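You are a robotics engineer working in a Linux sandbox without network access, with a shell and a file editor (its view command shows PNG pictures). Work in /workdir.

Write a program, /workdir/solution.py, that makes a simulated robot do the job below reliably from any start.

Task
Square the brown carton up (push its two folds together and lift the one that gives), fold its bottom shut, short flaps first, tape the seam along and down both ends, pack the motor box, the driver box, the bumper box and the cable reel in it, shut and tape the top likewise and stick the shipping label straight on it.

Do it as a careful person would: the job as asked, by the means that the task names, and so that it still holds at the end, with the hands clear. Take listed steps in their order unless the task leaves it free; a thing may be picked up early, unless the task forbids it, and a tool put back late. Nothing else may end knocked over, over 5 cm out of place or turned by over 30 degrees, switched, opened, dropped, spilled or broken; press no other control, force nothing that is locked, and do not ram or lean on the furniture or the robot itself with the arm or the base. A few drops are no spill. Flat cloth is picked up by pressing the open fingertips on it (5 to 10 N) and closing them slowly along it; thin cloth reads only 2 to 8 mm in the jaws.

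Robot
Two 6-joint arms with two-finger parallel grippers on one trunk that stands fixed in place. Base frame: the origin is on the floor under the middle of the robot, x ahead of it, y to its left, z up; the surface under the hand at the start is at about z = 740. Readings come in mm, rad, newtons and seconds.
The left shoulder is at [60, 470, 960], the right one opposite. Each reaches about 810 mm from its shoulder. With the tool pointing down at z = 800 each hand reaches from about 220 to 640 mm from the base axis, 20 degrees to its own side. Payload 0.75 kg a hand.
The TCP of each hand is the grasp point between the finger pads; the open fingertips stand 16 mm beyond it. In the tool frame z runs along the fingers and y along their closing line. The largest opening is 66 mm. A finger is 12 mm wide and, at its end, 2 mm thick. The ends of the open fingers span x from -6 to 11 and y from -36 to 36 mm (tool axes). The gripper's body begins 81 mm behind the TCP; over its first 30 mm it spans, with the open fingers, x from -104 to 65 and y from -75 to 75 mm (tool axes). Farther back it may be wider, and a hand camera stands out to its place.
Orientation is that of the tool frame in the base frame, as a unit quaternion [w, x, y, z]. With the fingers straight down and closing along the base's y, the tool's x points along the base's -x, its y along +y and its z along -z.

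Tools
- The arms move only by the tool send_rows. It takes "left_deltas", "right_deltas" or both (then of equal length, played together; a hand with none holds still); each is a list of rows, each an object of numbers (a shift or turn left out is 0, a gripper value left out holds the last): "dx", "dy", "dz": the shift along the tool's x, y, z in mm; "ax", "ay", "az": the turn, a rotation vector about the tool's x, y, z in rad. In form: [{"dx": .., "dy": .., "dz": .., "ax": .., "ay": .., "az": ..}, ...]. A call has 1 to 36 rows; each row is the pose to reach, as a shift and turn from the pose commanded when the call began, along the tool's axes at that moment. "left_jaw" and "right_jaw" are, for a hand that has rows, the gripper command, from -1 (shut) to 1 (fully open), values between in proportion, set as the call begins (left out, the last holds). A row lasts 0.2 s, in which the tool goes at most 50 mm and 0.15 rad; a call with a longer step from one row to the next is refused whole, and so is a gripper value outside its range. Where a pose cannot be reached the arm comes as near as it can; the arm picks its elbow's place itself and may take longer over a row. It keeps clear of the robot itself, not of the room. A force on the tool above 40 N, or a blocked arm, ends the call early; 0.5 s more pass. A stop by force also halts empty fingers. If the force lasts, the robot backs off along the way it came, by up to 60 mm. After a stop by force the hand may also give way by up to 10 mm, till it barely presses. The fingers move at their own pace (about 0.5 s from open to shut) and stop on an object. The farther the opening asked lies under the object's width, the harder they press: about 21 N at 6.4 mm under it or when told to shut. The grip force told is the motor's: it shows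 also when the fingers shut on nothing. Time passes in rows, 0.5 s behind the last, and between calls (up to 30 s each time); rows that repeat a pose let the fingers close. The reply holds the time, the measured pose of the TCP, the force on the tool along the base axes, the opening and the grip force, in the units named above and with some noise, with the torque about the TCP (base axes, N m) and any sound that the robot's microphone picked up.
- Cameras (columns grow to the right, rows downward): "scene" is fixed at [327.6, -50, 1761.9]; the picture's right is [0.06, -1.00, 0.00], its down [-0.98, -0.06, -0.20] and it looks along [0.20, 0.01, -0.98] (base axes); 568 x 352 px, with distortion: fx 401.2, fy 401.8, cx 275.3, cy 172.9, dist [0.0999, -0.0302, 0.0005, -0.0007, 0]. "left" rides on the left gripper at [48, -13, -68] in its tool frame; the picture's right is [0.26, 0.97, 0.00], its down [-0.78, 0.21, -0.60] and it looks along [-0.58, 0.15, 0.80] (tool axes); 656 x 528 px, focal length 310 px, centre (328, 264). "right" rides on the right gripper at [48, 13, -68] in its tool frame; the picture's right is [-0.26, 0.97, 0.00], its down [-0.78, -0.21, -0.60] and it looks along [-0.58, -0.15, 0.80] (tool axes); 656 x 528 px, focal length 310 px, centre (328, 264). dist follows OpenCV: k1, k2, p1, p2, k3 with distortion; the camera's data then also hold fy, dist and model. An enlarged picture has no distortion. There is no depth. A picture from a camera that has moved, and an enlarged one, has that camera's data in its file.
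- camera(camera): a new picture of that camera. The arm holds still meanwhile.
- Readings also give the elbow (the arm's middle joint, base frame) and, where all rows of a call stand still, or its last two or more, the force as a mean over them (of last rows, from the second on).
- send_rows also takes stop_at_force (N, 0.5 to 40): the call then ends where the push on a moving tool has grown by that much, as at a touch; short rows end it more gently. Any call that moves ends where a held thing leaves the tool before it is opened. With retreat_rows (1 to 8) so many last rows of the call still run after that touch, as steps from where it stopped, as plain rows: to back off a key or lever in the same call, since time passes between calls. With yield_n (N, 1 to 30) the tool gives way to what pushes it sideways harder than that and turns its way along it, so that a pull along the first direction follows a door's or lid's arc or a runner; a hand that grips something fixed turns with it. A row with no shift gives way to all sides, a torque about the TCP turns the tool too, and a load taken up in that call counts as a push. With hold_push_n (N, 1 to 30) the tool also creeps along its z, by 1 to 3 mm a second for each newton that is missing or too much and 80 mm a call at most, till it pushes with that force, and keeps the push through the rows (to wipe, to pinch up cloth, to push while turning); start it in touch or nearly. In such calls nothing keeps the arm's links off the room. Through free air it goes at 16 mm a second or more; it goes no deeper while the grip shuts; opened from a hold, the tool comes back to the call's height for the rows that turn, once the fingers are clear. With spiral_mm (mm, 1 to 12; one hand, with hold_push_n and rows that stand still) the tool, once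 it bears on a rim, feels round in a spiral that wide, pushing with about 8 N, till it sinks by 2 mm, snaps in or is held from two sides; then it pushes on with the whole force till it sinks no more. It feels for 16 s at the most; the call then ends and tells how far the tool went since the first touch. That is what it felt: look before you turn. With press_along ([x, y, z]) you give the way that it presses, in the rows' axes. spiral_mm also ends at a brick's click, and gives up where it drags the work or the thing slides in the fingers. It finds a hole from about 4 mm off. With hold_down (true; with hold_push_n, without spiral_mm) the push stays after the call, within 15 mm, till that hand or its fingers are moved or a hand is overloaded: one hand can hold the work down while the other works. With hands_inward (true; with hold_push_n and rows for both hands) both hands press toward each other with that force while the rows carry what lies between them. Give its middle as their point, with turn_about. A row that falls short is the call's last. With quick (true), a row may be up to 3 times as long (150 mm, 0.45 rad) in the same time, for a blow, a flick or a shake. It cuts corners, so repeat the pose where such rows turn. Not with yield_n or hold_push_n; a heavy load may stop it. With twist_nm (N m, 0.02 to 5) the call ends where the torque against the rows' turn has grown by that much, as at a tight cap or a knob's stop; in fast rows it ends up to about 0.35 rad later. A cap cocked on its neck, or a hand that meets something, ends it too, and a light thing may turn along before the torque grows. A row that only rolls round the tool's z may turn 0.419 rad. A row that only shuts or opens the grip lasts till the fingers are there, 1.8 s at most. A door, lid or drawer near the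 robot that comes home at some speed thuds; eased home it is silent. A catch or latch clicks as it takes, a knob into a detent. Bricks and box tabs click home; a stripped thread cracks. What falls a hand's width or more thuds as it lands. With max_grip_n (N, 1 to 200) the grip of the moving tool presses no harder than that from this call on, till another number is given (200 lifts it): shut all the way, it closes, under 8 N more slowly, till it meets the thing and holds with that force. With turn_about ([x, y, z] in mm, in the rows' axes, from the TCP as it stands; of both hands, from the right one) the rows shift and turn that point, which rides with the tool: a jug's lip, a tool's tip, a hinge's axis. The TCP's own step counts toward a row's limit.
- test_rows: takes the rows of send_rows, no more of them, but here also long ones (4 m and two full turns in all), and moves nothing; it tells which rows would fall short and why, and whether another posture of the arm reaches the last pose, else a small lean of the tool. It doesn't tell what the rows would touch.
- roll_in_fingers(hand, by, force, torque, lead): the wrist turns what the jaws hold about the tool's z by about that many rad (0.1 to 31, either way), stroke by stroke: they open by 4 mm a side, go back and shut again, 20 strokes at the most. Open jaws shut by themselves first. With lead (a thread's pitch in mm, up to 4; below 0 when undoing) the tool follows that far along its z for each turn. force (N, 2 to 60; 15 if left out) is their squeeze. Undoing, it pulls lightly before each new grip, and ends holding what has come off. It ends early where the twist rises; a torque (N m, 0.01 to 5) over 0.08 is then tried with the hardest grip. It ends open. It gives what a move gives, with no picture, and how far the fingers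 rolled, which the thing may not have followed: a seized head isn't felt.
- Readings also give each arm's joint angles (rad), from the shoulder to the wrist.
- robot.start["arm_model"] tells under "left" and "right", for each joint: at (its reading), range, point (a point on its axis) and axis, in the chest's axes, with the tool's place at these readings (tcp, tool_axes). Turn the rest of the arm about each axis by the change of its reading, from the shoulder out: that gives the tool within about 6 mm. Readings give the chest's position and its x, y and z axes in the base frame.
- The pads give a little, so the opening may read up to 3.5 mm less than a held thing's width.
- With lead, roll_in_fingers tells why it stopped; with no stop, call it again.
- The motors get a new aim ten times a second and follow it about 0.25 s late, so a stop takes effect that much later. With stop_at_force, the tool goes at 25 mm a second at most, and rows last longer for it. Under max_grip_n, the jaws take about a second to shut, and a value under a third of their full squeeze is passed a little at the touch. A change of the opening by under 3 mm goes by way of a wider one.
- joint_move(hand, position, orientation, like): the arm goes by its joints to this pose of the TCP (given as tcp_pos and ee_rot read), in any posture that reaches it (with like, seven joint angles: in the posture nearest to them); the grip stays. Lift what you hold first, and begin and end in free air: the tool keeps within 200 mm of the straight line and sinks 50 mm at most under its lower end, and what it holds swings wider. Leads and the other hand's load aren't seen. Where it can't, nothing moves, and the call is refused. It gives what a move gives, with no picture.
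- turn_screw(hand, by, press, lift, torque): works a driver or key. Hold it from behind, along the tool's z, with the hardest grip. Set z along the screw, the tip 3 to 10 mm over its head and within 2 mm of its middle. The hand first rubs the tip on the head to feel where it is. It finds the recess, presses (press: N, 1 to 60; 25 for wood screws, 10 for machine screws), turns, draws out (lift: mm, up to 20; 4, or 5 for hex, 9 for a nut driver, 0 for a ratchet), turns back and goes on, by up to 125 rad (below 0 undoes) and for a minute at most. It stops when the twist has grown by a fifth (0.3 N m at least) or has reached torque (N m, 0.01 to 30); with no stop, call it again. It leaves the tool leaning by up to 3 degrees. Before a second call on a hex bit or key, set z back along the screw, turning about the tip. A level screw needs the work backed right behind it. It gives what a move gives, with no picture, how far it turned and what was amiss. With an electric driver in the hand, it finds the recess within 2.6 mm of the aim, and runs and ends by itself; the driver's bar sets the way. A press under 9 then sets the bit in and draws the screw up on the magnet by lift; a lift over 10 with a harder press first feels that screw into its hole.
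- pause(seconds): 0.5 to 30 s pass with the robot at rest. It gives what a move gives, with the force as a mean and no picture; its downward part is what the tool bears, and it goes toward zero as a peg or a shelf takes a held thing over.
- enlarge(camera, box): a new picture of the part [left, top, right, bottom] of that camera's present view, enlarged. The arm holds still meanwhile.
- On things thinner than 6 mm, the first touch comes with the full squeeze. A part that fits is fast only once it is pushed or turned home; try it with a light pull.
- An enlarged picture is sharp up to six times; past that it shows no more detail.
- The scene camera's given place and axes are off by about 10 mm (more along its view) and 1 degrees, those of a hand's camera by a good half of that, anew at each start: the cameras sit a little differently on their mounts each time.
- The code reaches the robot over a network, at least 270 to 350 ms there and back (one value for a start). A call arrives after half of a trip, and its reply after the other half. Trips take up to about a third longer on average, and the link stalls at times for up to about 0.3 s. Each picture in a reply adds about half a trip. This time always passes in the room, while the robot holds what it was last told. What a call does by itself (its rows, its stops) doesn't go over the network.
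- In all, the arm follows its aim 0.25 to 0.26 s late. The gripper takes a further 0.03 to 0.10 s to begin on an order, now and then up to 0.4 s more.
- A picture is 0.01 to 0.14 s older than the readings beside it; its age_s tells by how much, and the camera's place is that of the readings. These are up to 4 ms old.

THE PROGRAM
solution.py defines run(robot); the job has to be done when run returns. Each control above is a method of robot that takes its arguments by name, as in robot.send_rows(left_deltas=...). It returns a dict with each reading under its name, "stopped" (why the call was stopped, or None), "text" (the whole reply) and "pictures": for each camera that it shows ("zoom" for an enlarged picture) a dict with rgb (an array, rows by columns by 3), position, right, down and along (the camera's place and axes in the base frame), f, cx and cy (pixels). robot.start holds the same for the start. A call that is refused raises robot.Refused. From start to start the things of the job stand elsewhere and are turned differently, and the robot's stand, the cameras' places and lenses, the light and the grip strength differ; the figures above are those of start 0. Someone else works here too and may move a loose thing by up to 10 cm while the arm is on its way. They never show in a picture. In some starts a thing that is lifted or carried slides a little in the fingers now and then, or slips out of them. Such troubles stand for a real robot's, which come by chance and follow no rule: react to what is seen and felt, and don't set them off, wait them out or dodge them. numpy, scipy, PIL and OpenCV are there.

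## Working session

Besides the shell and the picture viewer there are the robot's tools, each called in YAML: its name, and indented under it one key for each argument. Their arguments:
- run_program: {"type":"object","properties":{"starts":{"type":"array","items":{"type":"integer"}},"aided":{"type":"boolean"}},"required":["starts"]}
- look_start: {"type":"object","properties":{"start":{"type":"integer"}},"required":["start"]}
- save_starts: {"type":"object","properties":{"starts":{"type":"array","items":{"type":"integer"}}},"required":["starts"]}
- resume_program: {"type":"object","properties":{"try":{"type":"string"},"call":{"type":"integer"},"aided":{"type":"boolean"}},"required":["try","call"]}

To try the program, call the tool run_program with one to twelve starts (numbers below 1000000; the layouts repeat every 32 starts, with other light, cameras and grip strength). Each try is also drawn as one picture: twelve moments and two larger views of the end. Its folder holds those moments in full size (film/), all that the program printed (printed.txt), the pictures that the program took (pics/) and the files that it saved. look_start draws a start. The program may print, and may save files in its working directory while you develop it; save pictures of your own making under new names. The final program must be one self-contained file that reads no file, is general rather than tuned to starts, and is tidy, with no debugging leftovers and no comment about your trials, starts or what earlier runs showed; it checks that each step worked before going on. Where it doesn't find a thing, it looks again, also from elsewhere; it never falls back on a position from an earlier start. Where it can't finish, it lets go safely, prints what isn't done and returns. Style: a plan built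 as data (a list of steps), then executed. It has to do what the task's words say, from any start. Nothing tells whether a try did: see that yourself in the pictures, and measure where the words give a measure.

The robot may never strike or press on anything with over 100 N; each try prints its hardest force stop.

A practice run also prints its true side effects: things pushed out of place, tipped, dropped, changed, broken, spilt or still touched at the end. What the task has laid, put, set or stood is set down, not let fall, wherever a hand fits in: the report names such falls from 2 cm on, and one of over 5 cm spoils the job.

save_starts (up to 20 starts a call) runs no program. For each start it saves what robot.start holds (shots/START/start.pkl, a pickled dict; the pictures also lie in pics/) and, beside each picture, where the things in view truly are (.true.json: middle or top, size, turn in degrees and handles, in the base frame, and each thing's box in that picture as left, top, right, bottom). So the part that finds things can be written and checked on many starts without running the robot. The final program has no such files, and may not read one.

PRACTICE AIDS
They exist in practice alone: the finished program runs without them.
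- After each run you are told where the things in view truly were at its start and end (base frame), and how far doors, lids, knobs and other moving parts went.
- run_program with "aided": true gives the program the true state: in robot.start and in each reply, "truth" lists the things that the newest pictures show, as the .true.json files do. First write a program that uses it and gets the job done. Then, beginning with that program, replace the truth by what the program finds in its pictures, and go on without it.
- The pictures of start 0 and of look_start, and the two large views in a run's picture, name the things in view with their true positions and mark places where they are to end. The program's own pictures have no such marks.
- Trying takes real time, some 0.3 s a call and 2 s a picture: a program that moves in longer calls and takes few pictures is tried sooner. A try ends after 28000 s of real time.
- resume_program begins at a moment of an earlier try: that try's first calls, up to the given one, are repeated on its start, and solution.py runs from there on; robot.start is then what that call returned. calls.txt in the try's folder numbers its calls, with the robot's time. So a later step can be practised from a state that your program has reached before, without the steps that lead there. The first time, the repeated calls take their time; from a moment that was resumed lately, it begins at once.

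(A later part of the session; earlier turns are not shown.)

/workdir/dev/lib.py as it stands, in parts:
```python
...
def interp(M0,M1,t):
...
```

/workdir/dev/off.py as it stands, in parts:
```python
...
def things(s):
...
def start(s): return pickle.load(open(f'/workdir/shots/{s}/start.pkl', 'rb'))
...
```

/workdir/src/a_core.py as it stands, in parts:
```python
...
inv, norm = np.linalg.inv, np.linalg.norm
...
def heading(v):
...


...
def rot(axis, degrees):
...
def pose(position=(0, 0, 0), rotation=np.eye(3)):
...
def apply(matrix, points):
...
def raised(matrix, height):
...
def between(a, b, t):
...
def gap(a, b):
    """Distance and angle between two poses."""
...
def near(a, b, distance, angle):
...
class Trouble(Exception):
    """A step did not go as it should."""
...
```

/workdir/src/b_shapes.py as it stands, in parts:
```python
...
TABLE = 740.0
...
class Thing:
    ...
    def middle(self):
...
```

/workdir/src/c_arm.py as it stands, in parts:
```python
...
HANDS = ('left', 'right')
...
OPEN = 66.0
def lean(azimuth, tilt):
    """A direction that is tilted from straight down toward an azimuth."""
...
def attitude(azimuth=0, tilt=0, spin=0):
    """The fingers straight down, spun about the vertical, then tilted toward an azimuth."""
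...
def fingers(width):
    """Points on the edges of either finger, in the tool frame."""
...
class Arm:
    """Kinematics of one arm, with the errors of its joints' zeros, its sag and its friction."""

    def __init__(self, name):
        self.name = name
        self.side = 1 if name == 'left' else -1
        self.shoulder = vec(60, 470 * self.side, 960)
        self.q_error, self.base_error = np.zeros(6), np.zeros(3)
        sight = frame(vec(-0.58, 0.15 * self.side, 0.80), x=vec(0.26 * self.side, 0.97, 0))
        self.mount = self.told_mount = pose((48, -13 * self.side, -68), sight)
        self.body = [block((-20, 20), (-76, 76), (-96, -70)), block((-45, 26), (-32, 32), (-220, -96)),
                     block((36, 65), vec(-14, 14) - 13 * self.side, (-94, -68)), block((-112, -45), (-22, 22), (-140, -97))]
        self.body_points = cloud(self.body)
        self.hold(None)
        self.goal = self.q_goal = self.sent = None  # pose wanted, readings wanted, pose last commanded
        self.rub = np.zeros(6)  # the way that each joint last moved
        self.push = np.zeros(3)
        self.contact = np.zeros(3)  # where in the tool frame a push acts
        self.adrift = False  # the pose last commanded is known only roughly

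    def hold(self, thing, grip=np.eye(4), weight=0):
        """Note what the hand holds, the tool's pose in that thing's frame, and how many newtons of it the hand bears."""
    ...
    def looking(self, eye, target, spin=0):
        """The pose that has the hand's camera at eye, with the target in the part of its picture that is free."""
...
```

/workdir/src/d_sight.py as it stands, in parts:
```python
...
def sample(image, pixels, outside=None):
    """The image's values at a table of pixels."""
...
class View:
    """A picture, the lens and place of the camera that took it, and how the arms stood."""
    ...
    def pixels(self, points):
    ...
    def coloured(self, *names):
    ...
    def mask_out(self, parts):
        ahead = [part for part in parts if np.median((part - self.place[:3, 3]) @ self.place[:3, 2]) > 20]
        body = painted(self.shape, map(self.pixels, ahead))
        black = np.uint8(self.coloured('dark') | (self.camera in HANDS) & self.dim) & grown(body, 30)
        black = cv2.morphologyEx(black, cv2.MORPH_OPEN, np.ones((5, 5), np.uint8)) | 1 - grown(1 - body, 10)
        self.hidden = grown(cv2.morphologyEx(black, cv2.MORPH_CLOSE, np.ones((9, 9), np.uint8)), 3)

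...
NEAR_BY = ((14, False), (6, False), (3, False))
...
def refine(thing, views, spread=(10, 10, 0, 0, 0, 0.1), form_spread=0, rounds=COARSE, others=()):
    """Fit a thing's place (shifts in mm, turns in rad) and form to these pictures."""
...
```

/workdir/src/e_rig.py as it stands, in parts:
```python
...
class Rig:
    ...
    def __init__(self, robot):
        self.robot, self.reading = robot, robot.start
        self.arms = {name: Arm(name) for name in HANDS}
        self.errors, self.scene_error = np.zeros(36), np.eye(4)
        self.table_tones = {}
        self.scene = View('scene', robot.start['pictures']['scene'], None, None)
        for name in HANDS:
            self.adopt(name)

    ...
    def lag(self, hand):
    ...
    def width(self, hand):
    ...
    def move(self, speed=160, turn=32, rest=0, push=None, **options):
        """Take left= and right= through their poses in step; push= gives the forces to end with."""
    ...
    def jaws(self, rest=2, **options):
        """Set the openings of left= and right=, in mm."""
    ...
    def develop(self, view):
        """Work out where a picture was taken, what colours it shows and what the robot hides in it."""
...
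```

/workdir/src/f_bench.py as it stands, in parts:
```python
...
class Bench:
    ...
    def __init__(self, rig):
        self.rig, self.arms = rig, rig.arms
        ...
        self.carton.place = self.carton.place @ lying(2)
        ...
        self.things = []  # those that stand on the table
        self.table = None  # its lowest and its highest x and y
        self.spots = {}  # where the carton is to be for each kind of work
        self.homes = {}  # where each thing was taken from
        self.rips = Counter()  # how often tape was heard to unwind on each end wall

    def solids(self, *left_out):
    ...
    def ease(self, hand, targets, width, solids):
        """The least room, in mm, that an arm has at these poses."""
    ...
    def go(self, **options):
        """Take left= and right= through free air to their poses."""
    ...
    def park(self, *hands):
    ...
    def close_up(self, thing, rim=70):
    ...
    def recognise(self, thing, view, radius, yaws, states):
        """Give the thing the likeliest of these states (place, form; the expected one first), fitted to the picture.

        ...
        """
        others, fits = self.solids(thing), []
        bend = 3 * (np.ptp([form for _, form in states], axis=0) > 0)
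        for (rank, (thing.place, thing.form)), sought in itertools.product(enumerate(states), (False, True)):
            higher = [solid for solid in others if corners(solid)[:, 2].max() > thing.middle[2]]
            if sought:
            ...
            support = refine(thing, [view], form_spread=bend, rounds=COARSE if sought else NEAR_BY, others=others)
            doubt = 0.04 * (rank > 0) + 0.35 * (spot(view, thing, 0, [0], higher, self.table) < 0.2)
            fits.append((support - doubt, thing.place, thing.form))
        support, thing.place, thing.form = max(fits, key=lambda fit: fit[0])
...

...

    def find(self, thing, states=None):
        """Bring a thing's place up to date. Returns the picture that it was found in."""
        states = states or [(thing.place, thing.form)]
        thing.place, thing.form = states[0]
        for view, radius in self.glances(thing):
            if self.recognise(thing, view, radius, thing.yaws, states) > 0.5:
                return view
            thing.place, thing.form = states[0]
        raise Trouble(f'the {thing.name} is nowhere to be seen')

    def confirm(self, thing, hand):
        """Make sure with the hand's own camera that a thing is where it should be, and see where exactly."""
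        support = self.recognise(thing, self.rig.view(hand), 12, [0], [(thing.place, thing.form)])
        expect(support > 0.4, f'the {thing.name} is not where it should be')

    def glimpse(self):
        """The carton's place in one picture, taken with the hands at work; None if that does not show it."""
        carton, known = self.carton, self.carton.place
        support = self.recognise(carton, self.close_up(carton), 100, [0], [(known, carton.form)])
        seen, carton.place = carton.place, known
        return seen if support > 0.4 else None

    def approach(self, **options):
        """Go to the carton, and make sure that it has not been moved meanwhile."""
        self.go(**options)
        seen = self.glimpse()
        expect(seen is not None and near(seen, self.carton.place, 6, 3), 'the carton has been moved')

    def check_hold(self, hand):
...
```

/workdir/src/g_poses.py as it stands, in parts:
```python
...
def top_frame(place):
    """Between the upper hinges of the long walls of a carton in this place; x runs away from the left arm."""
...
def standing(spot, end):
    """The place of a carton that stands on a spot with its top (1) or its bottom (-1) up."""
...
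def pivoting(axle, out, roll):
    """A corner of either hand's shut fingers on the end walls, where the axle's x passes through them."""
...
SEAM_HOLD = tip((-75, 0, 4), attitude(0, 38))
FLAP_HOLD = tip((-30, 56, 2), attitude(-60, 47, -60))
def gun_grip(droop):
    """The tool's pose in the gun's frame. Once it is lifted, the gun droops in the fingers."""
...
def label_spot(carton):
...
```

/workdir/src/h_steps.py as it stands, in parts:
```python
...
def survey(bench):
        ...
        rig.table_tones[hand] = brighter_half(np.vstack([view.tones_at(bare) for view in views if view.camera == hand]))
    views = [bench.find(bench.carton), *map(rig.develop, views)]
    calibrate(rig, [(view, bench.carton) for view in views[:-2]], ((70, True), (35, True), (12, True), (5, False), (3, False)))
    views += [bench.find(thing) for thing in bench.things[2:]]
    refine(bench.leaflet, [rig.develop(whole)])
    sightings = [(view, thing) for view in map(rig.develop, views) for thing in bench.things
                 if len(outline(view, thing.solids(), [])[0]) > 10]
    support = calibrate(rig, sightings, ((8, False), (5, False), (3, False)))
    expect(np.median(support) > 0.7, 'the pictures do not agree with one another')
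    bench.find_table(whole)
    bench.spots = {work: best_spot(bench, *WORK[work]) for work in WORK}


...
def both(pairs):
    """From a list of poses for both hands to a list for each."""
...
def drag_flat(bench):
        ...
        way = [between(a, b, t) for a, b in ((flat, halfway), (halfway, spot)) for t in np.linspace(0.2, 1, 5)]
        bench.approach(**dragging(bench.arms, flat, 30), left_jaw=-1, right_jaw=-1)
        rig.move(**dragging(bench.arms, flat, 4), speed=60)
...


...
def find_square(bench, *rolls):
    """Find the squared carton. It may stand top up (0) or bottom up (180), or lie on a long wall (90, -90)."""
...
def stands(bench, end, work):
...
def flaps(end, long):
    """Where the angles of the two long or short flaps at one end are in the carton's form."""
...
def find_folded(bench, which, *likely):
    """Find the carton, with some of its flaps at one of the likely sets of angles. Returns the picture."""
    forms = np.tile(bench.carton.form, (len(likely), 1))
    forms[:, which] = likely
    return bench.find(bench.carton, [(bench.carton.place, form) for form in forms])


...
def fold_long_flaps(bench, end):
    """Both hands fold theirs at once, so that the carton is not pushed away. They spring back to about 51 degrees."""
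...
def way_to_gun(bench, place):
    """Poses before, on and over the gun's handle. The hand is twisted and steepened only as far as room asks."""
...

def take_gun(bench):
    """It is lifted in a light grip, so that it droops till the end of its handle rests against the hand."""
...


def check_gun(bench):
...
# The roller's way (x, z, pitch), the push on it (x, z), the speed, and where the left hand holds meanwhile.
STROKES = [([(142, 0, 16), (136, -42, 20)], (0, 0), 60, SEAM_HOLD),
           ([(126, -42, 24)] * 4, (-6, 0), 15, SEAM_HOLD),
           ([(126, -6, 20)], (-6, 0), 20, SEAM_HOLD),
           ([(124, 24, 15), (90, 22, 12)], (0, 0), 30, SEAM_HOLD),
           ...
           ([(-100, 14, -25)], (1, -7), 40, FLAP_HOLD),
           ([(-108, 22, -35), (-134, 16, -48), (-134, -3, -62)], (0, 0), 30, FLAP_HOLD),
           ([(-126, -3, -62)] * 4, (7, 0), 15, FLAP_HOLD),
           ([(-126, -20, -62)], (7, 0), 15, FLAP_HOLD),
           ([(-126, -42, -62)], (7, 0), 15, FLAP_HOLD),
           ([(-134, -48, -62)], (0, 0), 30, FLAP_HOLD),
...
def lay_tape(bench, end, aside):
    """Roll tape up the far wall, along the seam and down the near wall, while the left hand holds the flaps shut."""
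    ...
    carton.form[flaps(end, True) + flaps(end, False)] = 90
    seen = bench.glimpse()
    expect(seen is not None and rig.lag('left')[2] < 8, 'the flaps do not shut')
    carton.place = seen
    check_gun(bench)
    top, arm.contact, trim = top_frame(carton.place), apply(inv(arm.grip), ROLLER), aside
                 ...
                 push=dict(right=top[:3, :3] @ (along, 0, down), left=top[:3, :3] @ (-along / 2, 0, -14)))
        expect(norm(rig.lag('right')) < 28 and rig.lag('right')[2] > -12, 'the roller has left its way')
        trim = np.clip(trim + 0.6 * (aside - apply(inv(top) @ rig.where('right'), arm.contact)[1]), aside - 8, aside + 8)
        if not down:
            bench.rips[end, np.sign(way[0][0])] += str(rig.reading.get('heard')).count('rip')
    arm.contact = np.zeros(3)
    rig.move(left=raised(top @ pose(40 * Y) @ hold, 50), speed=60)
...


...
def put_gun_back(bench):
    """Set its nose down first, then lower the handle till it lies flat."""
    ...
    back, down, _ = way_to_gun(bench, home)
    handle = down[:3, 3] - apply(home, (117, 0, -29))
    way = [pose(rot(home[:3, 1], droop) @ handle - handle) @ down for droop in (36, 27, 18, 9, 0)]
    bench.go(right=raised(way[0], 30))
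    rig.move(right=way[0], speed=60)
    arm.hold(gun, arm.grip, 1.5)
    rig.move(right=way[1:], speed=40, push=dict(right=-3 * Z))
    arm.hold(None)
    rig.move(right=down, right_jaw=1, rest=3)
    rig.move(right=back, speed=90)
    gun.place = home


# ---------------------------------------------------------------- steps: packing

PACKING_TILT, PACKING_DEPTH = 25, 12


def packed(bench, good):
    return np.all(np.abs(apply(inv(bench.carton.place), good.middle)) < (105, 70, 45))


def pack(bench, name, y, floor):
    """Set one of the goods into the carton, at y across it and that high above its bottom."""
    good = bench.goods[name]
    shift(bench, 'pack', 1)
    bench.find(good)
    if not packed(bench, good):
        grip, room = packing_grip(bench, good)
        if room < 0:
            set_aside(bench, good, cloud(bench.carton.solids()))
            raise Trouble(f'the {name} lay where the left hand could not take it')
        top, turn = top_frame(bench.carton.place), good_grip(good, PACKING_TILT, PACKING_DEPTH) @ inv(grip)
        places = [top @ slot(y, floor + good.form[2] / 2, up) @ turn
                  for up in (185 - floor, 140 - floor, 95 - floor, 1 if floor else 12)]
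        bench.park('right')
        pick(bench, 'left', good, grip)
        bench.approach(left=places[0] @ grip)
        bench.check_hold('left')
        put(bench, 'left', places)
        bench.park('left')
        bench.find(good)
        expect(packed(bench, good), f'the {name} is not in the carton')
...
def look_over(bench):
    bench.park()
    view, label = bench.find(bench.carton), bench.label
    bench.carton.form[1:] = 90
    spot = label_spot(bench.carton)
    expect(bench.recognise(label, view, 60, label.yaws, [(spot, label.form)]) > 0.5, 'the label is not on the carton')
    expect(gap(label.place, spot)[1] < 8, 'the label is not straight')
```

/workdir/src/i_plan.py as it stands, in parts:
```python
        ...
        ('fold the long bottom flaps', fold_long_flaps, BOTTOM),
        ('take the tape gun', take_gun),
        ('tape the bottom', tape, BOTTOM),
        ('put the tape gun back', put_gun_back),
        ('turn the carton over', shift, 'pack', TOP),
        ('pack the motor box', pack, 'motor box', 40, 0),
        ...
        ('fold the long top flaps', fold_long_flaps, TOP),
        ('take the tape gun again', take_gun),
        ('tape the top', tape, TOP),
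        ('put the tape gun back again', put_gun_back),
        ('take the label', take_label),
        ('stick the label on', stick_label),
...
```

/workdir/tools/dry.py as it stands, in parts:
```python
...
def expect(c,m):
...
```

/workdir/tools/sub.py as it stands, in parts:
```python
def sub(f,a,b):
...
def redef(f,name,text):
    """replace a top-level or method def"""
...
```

```bash
cd /workdir && cp -r src /tmp/src068 && mkdir -p dev/bak && cp -r src dev/bak/src068 && python3 - <<'E'
exec(open('tools/sub.py').read())
import re
# parking
redef('f','resting','')
sub('c',"""    def __init__(self, name):
        self.name = name
""","""    def __init__(self, name, scene_camera):
        self.name = name
""")
sub('c',"""        self.q_error, self.base_error = np.zeros(6), np.zeros(3)
""","""        swing, radius = (120, 280) if self.side * scene_camera[1] > 480 else (30, 220)  # out of the scene camera's sight
        self.rest = pose(self.shoulder + radius * lean(self.side * swing, 90) + 120 * Z, attitude(spin=self.side * (swing - 30)))
        self.q_error, self.base_error = np.zeros(6), np.zeros(3)
""")
sub('e',"""        self.arms = {name: Arm(name) for name in HANDS}
""","""        self.scene = View('scene', robot.start['pictures']['scene'], None, None)
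        self.arms = {name: Arm(name, self.scene.place[:3, 3]) for name in HANDS}
""")
sub('e',"""        self.table_tones = {}
        self.scene = View('scene', robot.start['pictures']['scene'], None, None)
""","""        self.table_tones = {}
""")
for f in ('src/f_bench.py','src/h_steps.py'):
    s=open(f).read(); open(f,'w').write(re.sub(r"resting\(((?:self|bench)\.arms\[[^\]]*\])\)",r"\1.rest",s))
sub('d',"(self.camera in HANDS) & self.dim) & grown","(self.camera in HANDS) & self.dim & ~self.coloured('red', 'blue')) & grown")
sub('f',"self.rips = Counter()  # how often tape was heard to unwind on each end wall","self.passes = Counter()  # how often the tape gun has gone over either end of the carton")
sub('f',"""        for (rank, (thing.place, thing.form)), sought in itertools.product(enumerate(states), (False, True)):
""","""        for (rank, (place, form)), sought in itertools.product(enumerate(states), (False, True)):
            thing.place, thing.form = place, form
""")
sub('f',"""            doubt = 0.04 * (rank > 0) + 0.35 * (spot(view, thing, 0, [0], higher, self.table) < 0.2)
""","""            doubt = (0.04 * (rank > 0) + 0.06 * (not near(thing.place, place, 20, 10))
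                     + 0.35 * (spot(view, thing, 0, [0], higher, self.table) < 0.2))
""")
redef('f','glances','''
    def overlook(self, point):
        """A picture of a point from above, taken by the nearer hand."""
        hand = HANDS[int(point[1] < 0)]
        arm = self.arms[hand]
        way = (point - arm.shoulder)[:2]
        eye = point - 380 * lean(heading(way), np.interp(norm(way), (300, 760), (0, 46)))
        self.go(**{hand: arm.looking(eye, point, heading(way))}, rest=1)
        view = self.rig.view(hand)
        self.park(hand)
        return view

    def glances(self, thing):
        """Pictures to seek a thing in, and how far: from the scene camera, then with the arms away, then from the hands."""
        last = thing.middle
        yield self.close_up(thing), 130
        self.park()
        spot(self.rig.view('scene'), thing, 800, thing.yaws, self.solids(thing), self.table)
        yield self.close_up(thing), 800
        for point in (last, (460, 200, TABLE), (460, -200, TABLE), (460, -520, TABLE)):
            point = np.clip(point, (300, -640, TABLE), (660, 440, TABLE + 60))
            yield self.overlook(point), 300 + norm(point - last)
''')
redef('f','find','''
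    def find(self, thing, states=None):
        """Bring a thing's place up to date. What is unexpected in the scene camera is looked at from a hand as well."""
        states, best = states or [(thing.place, thing.form)], (0.5,)
        thing.place, thing.form = place, form = states[0]
        for view, radius in self.glances(thing):
            support = self.recognise(thing, view, radius, thing.yaws, states)
            if support > 0.5 and near(thing.place, place, 30, 12) and np.allclose(thing.form, form, atol=15):
                return
            best = max(best, (support, thing.place, thing.form), key=lambda fit: fit[0])
            thing.place, thing.form = place, form
            if best[0] > (0.65 if view.camera in HANDS else 0.9):
                break
        expect(best[1:], f'the {thing.name} is nowhere to be seen')
        thing.place, thing.form = best[1:]
''')
redef('f','confirm','''
    def confirm(self, thing, hand):
        """Make sure with the hand's own camera that a thing is where it should be, and see where exactly."""
        view, known = self.rig.view(hand), thing.place
        if self.recognise(thing, view, 12, [0], [(known, thing.form)]) < 0.4:
            if self.recognise(thing, view, 150, thing.yaws, [(known, thing.form)]) < 0.6:
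                thing.place = known
            raise Trouble(f'the {thing.name} is not where it should be')
''')
redef('f','glimpse','''
    def glimpse(self):
        """The carton's place in a picture taken with the hands at work; as it was known if they hide too much of it."""
        carton, known = self.carton, self.carton.place
        support = self.recognise(carton, self.close_up(carton), 100, [0], [(known, carton.form)])
        seen, carton.place = carton.place, known
        return seen if support > 0.45 else known
''')
redef('f','approach','''
    def approach(self, **options):
        """Go to the carton, and make sure that it has not been moved meanwhile."""
        self.go(**options)
        expect(near(self.glimpse(), self.carton.place, 7, 3.5), 'the carton has been moved')
''')
# survey
sub('h',"""    views = [bench.find(bench.carton), *map(rig.develop, views)]
""","""    views = [bench.close_up(bench.carton), *map(rig.develop, views)]
    refine(bench.carton, views[:1], others=bench.solids(bench.carton))
""")
sub('h',"""    views += [bench.find(thing) for thing in bench.things[2:]]
    refine(bench.leaflet, [rig.develop(whole)])
""","""    refine(bench.leaflet, [rig.develop(whole)])
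    bench.park()
    bench.things, others = bench.things[:2], bench.things[2:]
    for thing in others:
        bench.find(thing)
        bench.things.append(thing)
        views.append(bench.last_view)
""")
sub('f',"""        self.table = None  # its lowest""","""        self.last_view = None  # the picture that a thing was last sought in
        self.table = None  # its lowest""")
sub('f',"        others, fits = self.solids(thing), []\n","        self.last_view, others, fits = view, self.solids(thing), []\n")
# shift
redef('h','shift','''
def carry(bench, way, force):
    """Hold the carton between two fingertips, and lead their axle through these places, each with a roll of the right hand."""
    rig, (last, roll) = bench.rig, way[0]
    bench.approach(**pivoting(raised(last, 20), 22, roll), left_jaw=-1, right_jaw=-1)
    rig.move(**both([pivoting(last, 12, roll), pivoting(last, 1, roll)]), speed=40)
    for goal, roll in way:
        for t in np.linspace(0, 1, 2 + int(gap(last, goal)[1] / 10))[1:]:
            axle = between(last, goal, t)
            squeeze = dict(left=force * axle[:3, 0], right=-force * axle[:3, 0])
            rig.move(**pivoting(axle, 0, roll), speed=50, turn=20, rest=3 * (goal is last), push=squeeze)
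        last = goal
    rig.move(**pivoting(last, 1, roll), speed=2, rest=1)
    rig.move(**pivoting(raised(last, 10), 25, roll), speed=50)


def ease_of_carrying(bench, way):
    poses = both([pivoting(axle, out, roll) for axle, roll in way for out in (0, 20)])
    return min(bench.ease(hand, poses[hand], 0, bench.solids(bench.carton)) for hand in HANDS)


def slide(bench, spot, end):
    """The fingertips take the end walls in the middle, or as far beside it as reach asks."""
    under = pose((*bench.carton.middle[:2], TABLE), top_frame(bench.carton.place)[:3, :3])
    ways = [[(place @ pose((0, y, z)), 55) for place in (under, spot)]
            for y in (0, -15, 15, -30, 30, -45, 45, -60, 60) for z in ((80,) if end > 0 else (94, 120))]
    carry(bench, max(ways, key=lambda way: min(2, ease_of_carrying(bench, way))), 6 + 2 * end)


def turn_over(bench, spot):
    """Lifted near its top, the carton swings round by its own weight; then it is rolled down over its edge."""
    place, level = bench.carton.place, top_frame(bench.carton.place)[:3, :3]
    side = np.sign(place[:3, 1] @ (Z - level[:, 1]))
    off, onward = -24 * place[2, 2], side * np.sign(place[:3, 0] @ level[:, 0])
    first, edge = pose(apply(place, (0, off * side, 37)), level), -79 * onward * Y
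    arc = [spot @ pose(edge + rot(X, onward * angle) @ (0, onward * (79 + off), 86)) for angle in (45, 36, 27, 18, 9, 0)]
    return [(first, 72), (pose((*first[:2, 3], TABLE + 150), level) @ pose(-20 * Y), 55),
            *((axle, 15) for axle in (raised(arc[0], 16), *arc))]


def shift(bench, work, end):
    """Stand the carton on the spot for some work, with its top (1) or its bottom (-1) up."""
    def arrived(spot, end, *rolls):
        carton.place = standing(spot, end)
        bench.park()
        find_square(bench, 90 - 90 * end, *rolls)

    carton, spot = bench.carton, bench.spots[work]
    find_square(bench, *([90 - 90 * end] if carton.place[2, 2] * end > 0.5 else [180, 90, -90, 0]))
    if carton.place[2, 2] * end < -0.5 and ease_of_carrying(bench, turn_over(bench, spot)[:1]) < -6:
        slide(bench, bench.spots['shut'], -end)
        arrived(bench.spots['shut'], -end)
    if carton.place[2, 2] * end < 0.5:
        carry(bench, turn_over(bench, spot), 6)
        arrived(spot, end, -90, 90, 180)
    elif not stands(bench, end, work):
        slide(bench, spot, end)
        arrived(spot, end)
    expect(stands(bench, end, work), 'the carton does not stand on its spot')
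''')
s=open('src/h_steps.py').read().replace('turn_over(','way_over('); open('src/h_steps.py','w').write(s)
sub('h',''' likely sets of angles. Returns the picture."""''',''' likely sets of angles."""''')
sub('h',"    return bench.find(bench.carton, [(bench.carton.place, form) for form in forms])","    bench.find(bench.carton, [(bench.carton.place, form) for form in forms])")
# gun
redef('h','take_gun','''
def drooping(place, down):
    """The hand's way up from the handle of the lying gun, while that stays on its nose and turns in the fingers."""
    handle, tilt = down[:3, 3] - apply(place, (117, 0, -29)), np.degrees(np.arccos(-down[2, 2]))
    return [pose(rot(place[:3, 1], droop) @ handle - handle) @ down for droop in np.linspace(0, 53 - tilt, 6)]


def take_gun(bench):
    """Its handle is raised in a light grip till the end rests against the hand; then it is gripped hard and lifted."""
    rig, gun, arm = bench.rig, bench.gun, bench.arms['right']
    bench.find(gun)
    bench.go(right=way_to_gun(bench, gun.place)[0], right_jaw=1, rest=1)
    bench.confirm(gun, 'right')
    way = drooping(gun.place, way_to_gun(bench, gun.place)[1])
    rig.move(right=way[0], speed=60)
    rig.jaws(right=0, rest=6, max_grip_n=10)
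    expect(17 < rig.width('right') < 27, 'the fingers have missed the handle')
    arm.hold(gun, gun_grip(27), 1.5)
    bench.homes.setdefault(gun.name, gun.place)
    rig.move(right=way, speed=45)
    rig.jaws(right=0, rest=3, max_grip_n=200)
    arm.hold(gun, arm.grip, 3)
    rig.move(right=raised(way[-1], 30), speed=45)
    check_gun(bench)
''')
sub('h',"""    handle = down[:3, 3] - apply(home, (117, 0, -29))
    way = [pose(rot(home[:3, 1], droop) @ handle - handle) @ down for droop in (36, 27, 18, 9, 0)]
    bench.go(right=raised(way[0], 30))
    rig.move(right=way[0], speed=60)
    arm.hold(gun, arm.grip, 1.5)
    rig.move(right=way[1:], speed=40, push=dict(right=-3 * Z))
""","""    way = drooping(home, down)[::-1]
    bench.go(right=raised(way[0], 55))
    rig.move(right=raised(way[0], 20), speed=60)
    arm.hold(gun, arm.grip, 1.5)
    rig.move(right=way, speed=40, push=dict(right=-3 * Z))
""")
sub('h',"""[([(142, 0, 16), (136, -42, 20)], (0, 0), 60, SEAM_HOLD),
           ([(126, -42, 24)] * 4, (-6, 0), 15, SEAM_HOLD),
           ([(126, -6, 20)], (-6, 0), 20, SEAM_HOLD),""","""[([(142, 0, 16), (136, -50, 20)], (0, 0), 60, SEAM_HOLD),
           ([(126, -50, 24)] * 4, (-6, 0), 15, SEAM_HOLD),
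           ([(126, -7, 20)], (-6, 0), 20, SEAM_HOLD),""")
sub('h',"""(-134, -3, -62)], (0, 0), 30, FLAP_HOLD),
           ([(-126, -3, -62)] * 4, (7, 0), 15, FLAP_HOLD),
           ([(-126, -20, -62)], (7, 0), 15, FLAP_HOLD),
           ([(-126, -42, -62)], (7, 0), 15, FLAP_HOLD),""","""(-134, -9, -62)], (0, 0), 30, FLAP_HOLD),
           ([(-126, -9, -62)] * 4, (7, 0), 15, FLAP_HOLD),
           ([(-126, -24, -62)], (7, 0), 15, FLAP_HOLD),
           ([(-126, -44, -62)], (7, 0), 15, FLAP_HOLD),""")
sub('h',"""    seen = bench.glimpse()
    expect(seen is not None and rig.lag('left')[2] < 8, 'the flaps do not shut')
    carton.place = seen
""","""    carton.place = bench.glimpse()
    expect(rig.lag('left')[2] < 9, 'the flaps do not shut')
""")
sub('h',"rig.lag('right')[2] > -12,","rig.lag('right')[2] * down < 100,")
sub('h',"expect(norm(rig.lag('right')) < 28 and rig.lag('right')[2] * down < 100,","expect(norm(rig.lag('right')) < 28 and (rig.lag('right')[2] > -12 or not down),")
sub('h',"""        if not down:
            bench.rips[end, np.sign(way[0][0])] += str(rig.reading.get('heard')).count('rip')
""","")
redef('h','tape','')
sub('h',"""    gun.place = home
""",'''    gun.place = home


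def check_tape(bench, depth):
    """Either hand looks at its end: the tape must show along the seam and so far down the wall."""
    def viewpoint(hand):
        arm = bench.arms[hand]
        options = [arm.looking(*apply(top, [(-arm.side * x, y, 130), (-arm.side * 100, 0, -5)]), spin)
                   for x in (235, 210) for y in (0, -50, 50, -100) for spin in range(-180, 180, 30)]
        return max(options, key=lambda option: min(25, bench.ease(hand, [option], OPEN, bench.solids())))

    top = top_frame(bench.carton.place)
    bench.go(left=viewpoint('left'), right=viewpoint('right'), left_jaw=1, right_jaw=1, rest=1)
    for hand, arm in bench.arms.items():
        view, carton = bench.rig.view(hand), copy(bench.carton)
        refine(carton, [view], rounds=((30, False), *NEAR_BY))
        line = np.vstack([np.linspace((-6, 0, 2), (104, 0, 2), 30), np.linspace((114, 0, -8), (114, 0, -depth), 30)])
        lines = [apply(top_frame(carton.place), line * (-arm.side, 1, 1) + y * Y) for y in (-11, 11, -38, 38)]
        warmth = sample(view.tones, view.pixels(np.array(lines))) @ (1, -1, 0)
        expect(np.min(warmth[:2].mean(0) - np.median(warmth[2:])) > 0.16, 'the tape has gaps')


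def tape(bench, end):
    """Should the seam have to be gone over again, the roller runs a little to one side or the other."""
    fold_long_flaps(bench, end)
    take_gun(bench)
    lay_tape(bench, end, (5, 10, 0)[bench.passes[end] % 3])
    bench.passes[end] += 1
    put_gun_back(bench)
    find_folded(bench, flaps(end, True), (90, 90), (51, 51))
    check_tape(bench, 50 if bench.passes[end] < 3 else 32)
''')
sub('i',"""        ('take the tape gun', take_gun),
""","")
sub('i',"""        ('put the tape gun back', put_gun_back),
""","")
sub('i',"""        ('take the tape gun again', take_gun),
""","")
sub('i',"""        ('put the tape gun back again', put_gun_back),
""","")
sub('h',"""    view, label = bench.find(bench.carton), bench.label
    bench.carton.form[1:] = 90
    spot = label_spot(bench.carton)
    expect(bench.recognise(label, view, 60, label.yaws, [(spot, label.form)]) > 0.5, 'the label is not on the carton')
    expect(gap(label.place, spot)[1] < 8, 'the label is not straight')
""","""    bench.find(bench.carton)
    spot = label_spot(bench.carton)
    bench.find(bench.label, [(spot, bench.label.form)])
    expect(near(bench.label.place, spot, 40, 8), 'the label is not straight on the carton')
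""")
E
grep -n "resting" src/*; grep -n "Arm(" dev/*.py tools/*.py | cut -c1-120; cat dev/lay.py | head -30
```

```text
dev/coll.py:39:ARMS = {h: Arm(h) for h in HANDS}
dev/old_all.py:230:        self.arms = {name: Arm(name) for name in HANDS}
dev/old_core.py:228:        self.arms = {name: Arm(name) for name in HANDS}
tools/dry.py:23:FINE_BODY={h:cloud(Arm(h).body,12) for h in HANDS}
exec(open('/workdir/dev/off.py').read())
L=pickle.load(open('/workdir/dev/layouts.pkl','rb'))
SZ={'motor box':(52,48,38),'driver box':(72,48,22),'bumper box':(66,46,32),'cable reel':(54,54,34)}
def px(p): p=np.asarray(p); return np.int32(np.column_stack([(520-p[:,1])*.3,(900-p[:,0])*.3])*8)
def canvas(): return np.full((255,400,3),255,np.uint8)
def poly(im,solids,col,fill=True):
    for s in solids:
        h=cv2.convexHull(px(corners(s) if isinstance(s,Solid) else s))
        cv2.fillConvexPoly(im,h,col,cv2.LINE_AA,3) if fill else cv2.polylines(im,[h],True,col,1,cv2.LINE_AA,3)
def base(s,goods=True,flat=True):
    l=L[s]; im=canvas(); t=l['table']
    poly(im,[block((t[0],1000),t[1:],(0,1))],(235,225,190)); poly(im,[block((0,175),(-800,800),(0,1))],(120,120,120)); poly(im,[drum(60,470,20,(0,1)),drum(60,-470,20,(0,1))],(0,0,0))
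    poly(im,moved(flat_pose(*l['leaflet'][:2],740,l['leaflet'][2]),leaflet_shape(270)),(180,180,220))
    poly(im,moved(flat_pose(*l['gun'][:2],769,l['gun'][2]),gun_shape()),(220,0,0))
    if flat: poly(im,[block((-124,124),(-260,110),(0,1),flat_pose(*l['flat'][:2],740,l['flat'][2]))],(190,140,90))
    P=flat_pose(*l['label'][:2],815,l['label'][2]); poly(im,moved(P,feeder_shape()),(40,40,40)); poly(im,moved(P,label_shape()),(200,200,200))
    if goods:
        for n,g in l['goods'].items(): poly(im,moved(flat_pose(*g[:2],750,g[2]),box_shape(*SZ[n])),(0,100,255))
    cv2.putText(im,str(s),(4,20),0,.7,(0,0,0),2); return im
if __name__=='__main__': sheet([base(s) for s in range(32)],5,400)
GUNFIX={8:(547,-396,3),28:(535,-530,5)}
def bench_of(s):
    l=L[s]; b=Bench(Rig(Stub(start(s)))); t=l['table']; b.table=vec(t[0],t[2]-1200),vec(1000,t[2])
    b.leaflet.place=flat_pose(*l['leaflet'][:2],740,l['leaflet'][2]); b.leaflet.form[0]=270
    b.gun.place=flat_pose(*l['gun'][:2],769,l['gun'][2]); b.feeder.place=flat_pose(*l['label'][:2],815.5,l['label'][2])
    b.carton.place=flat_pose(*l['flat'][:2],740,l['flat'][2])@lying(2)
    for n,g in l['goods'].items(): b.goods[n].place=flat_pose(*g[:2],b.goods[n].middle[2],g[2])
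    b.things=[b.carton,b.leaflet,b.feeder,b.gun,*b.goods.values()]; return b
for s,g in GUNFIX.items(): L[s]['gun']=g
```

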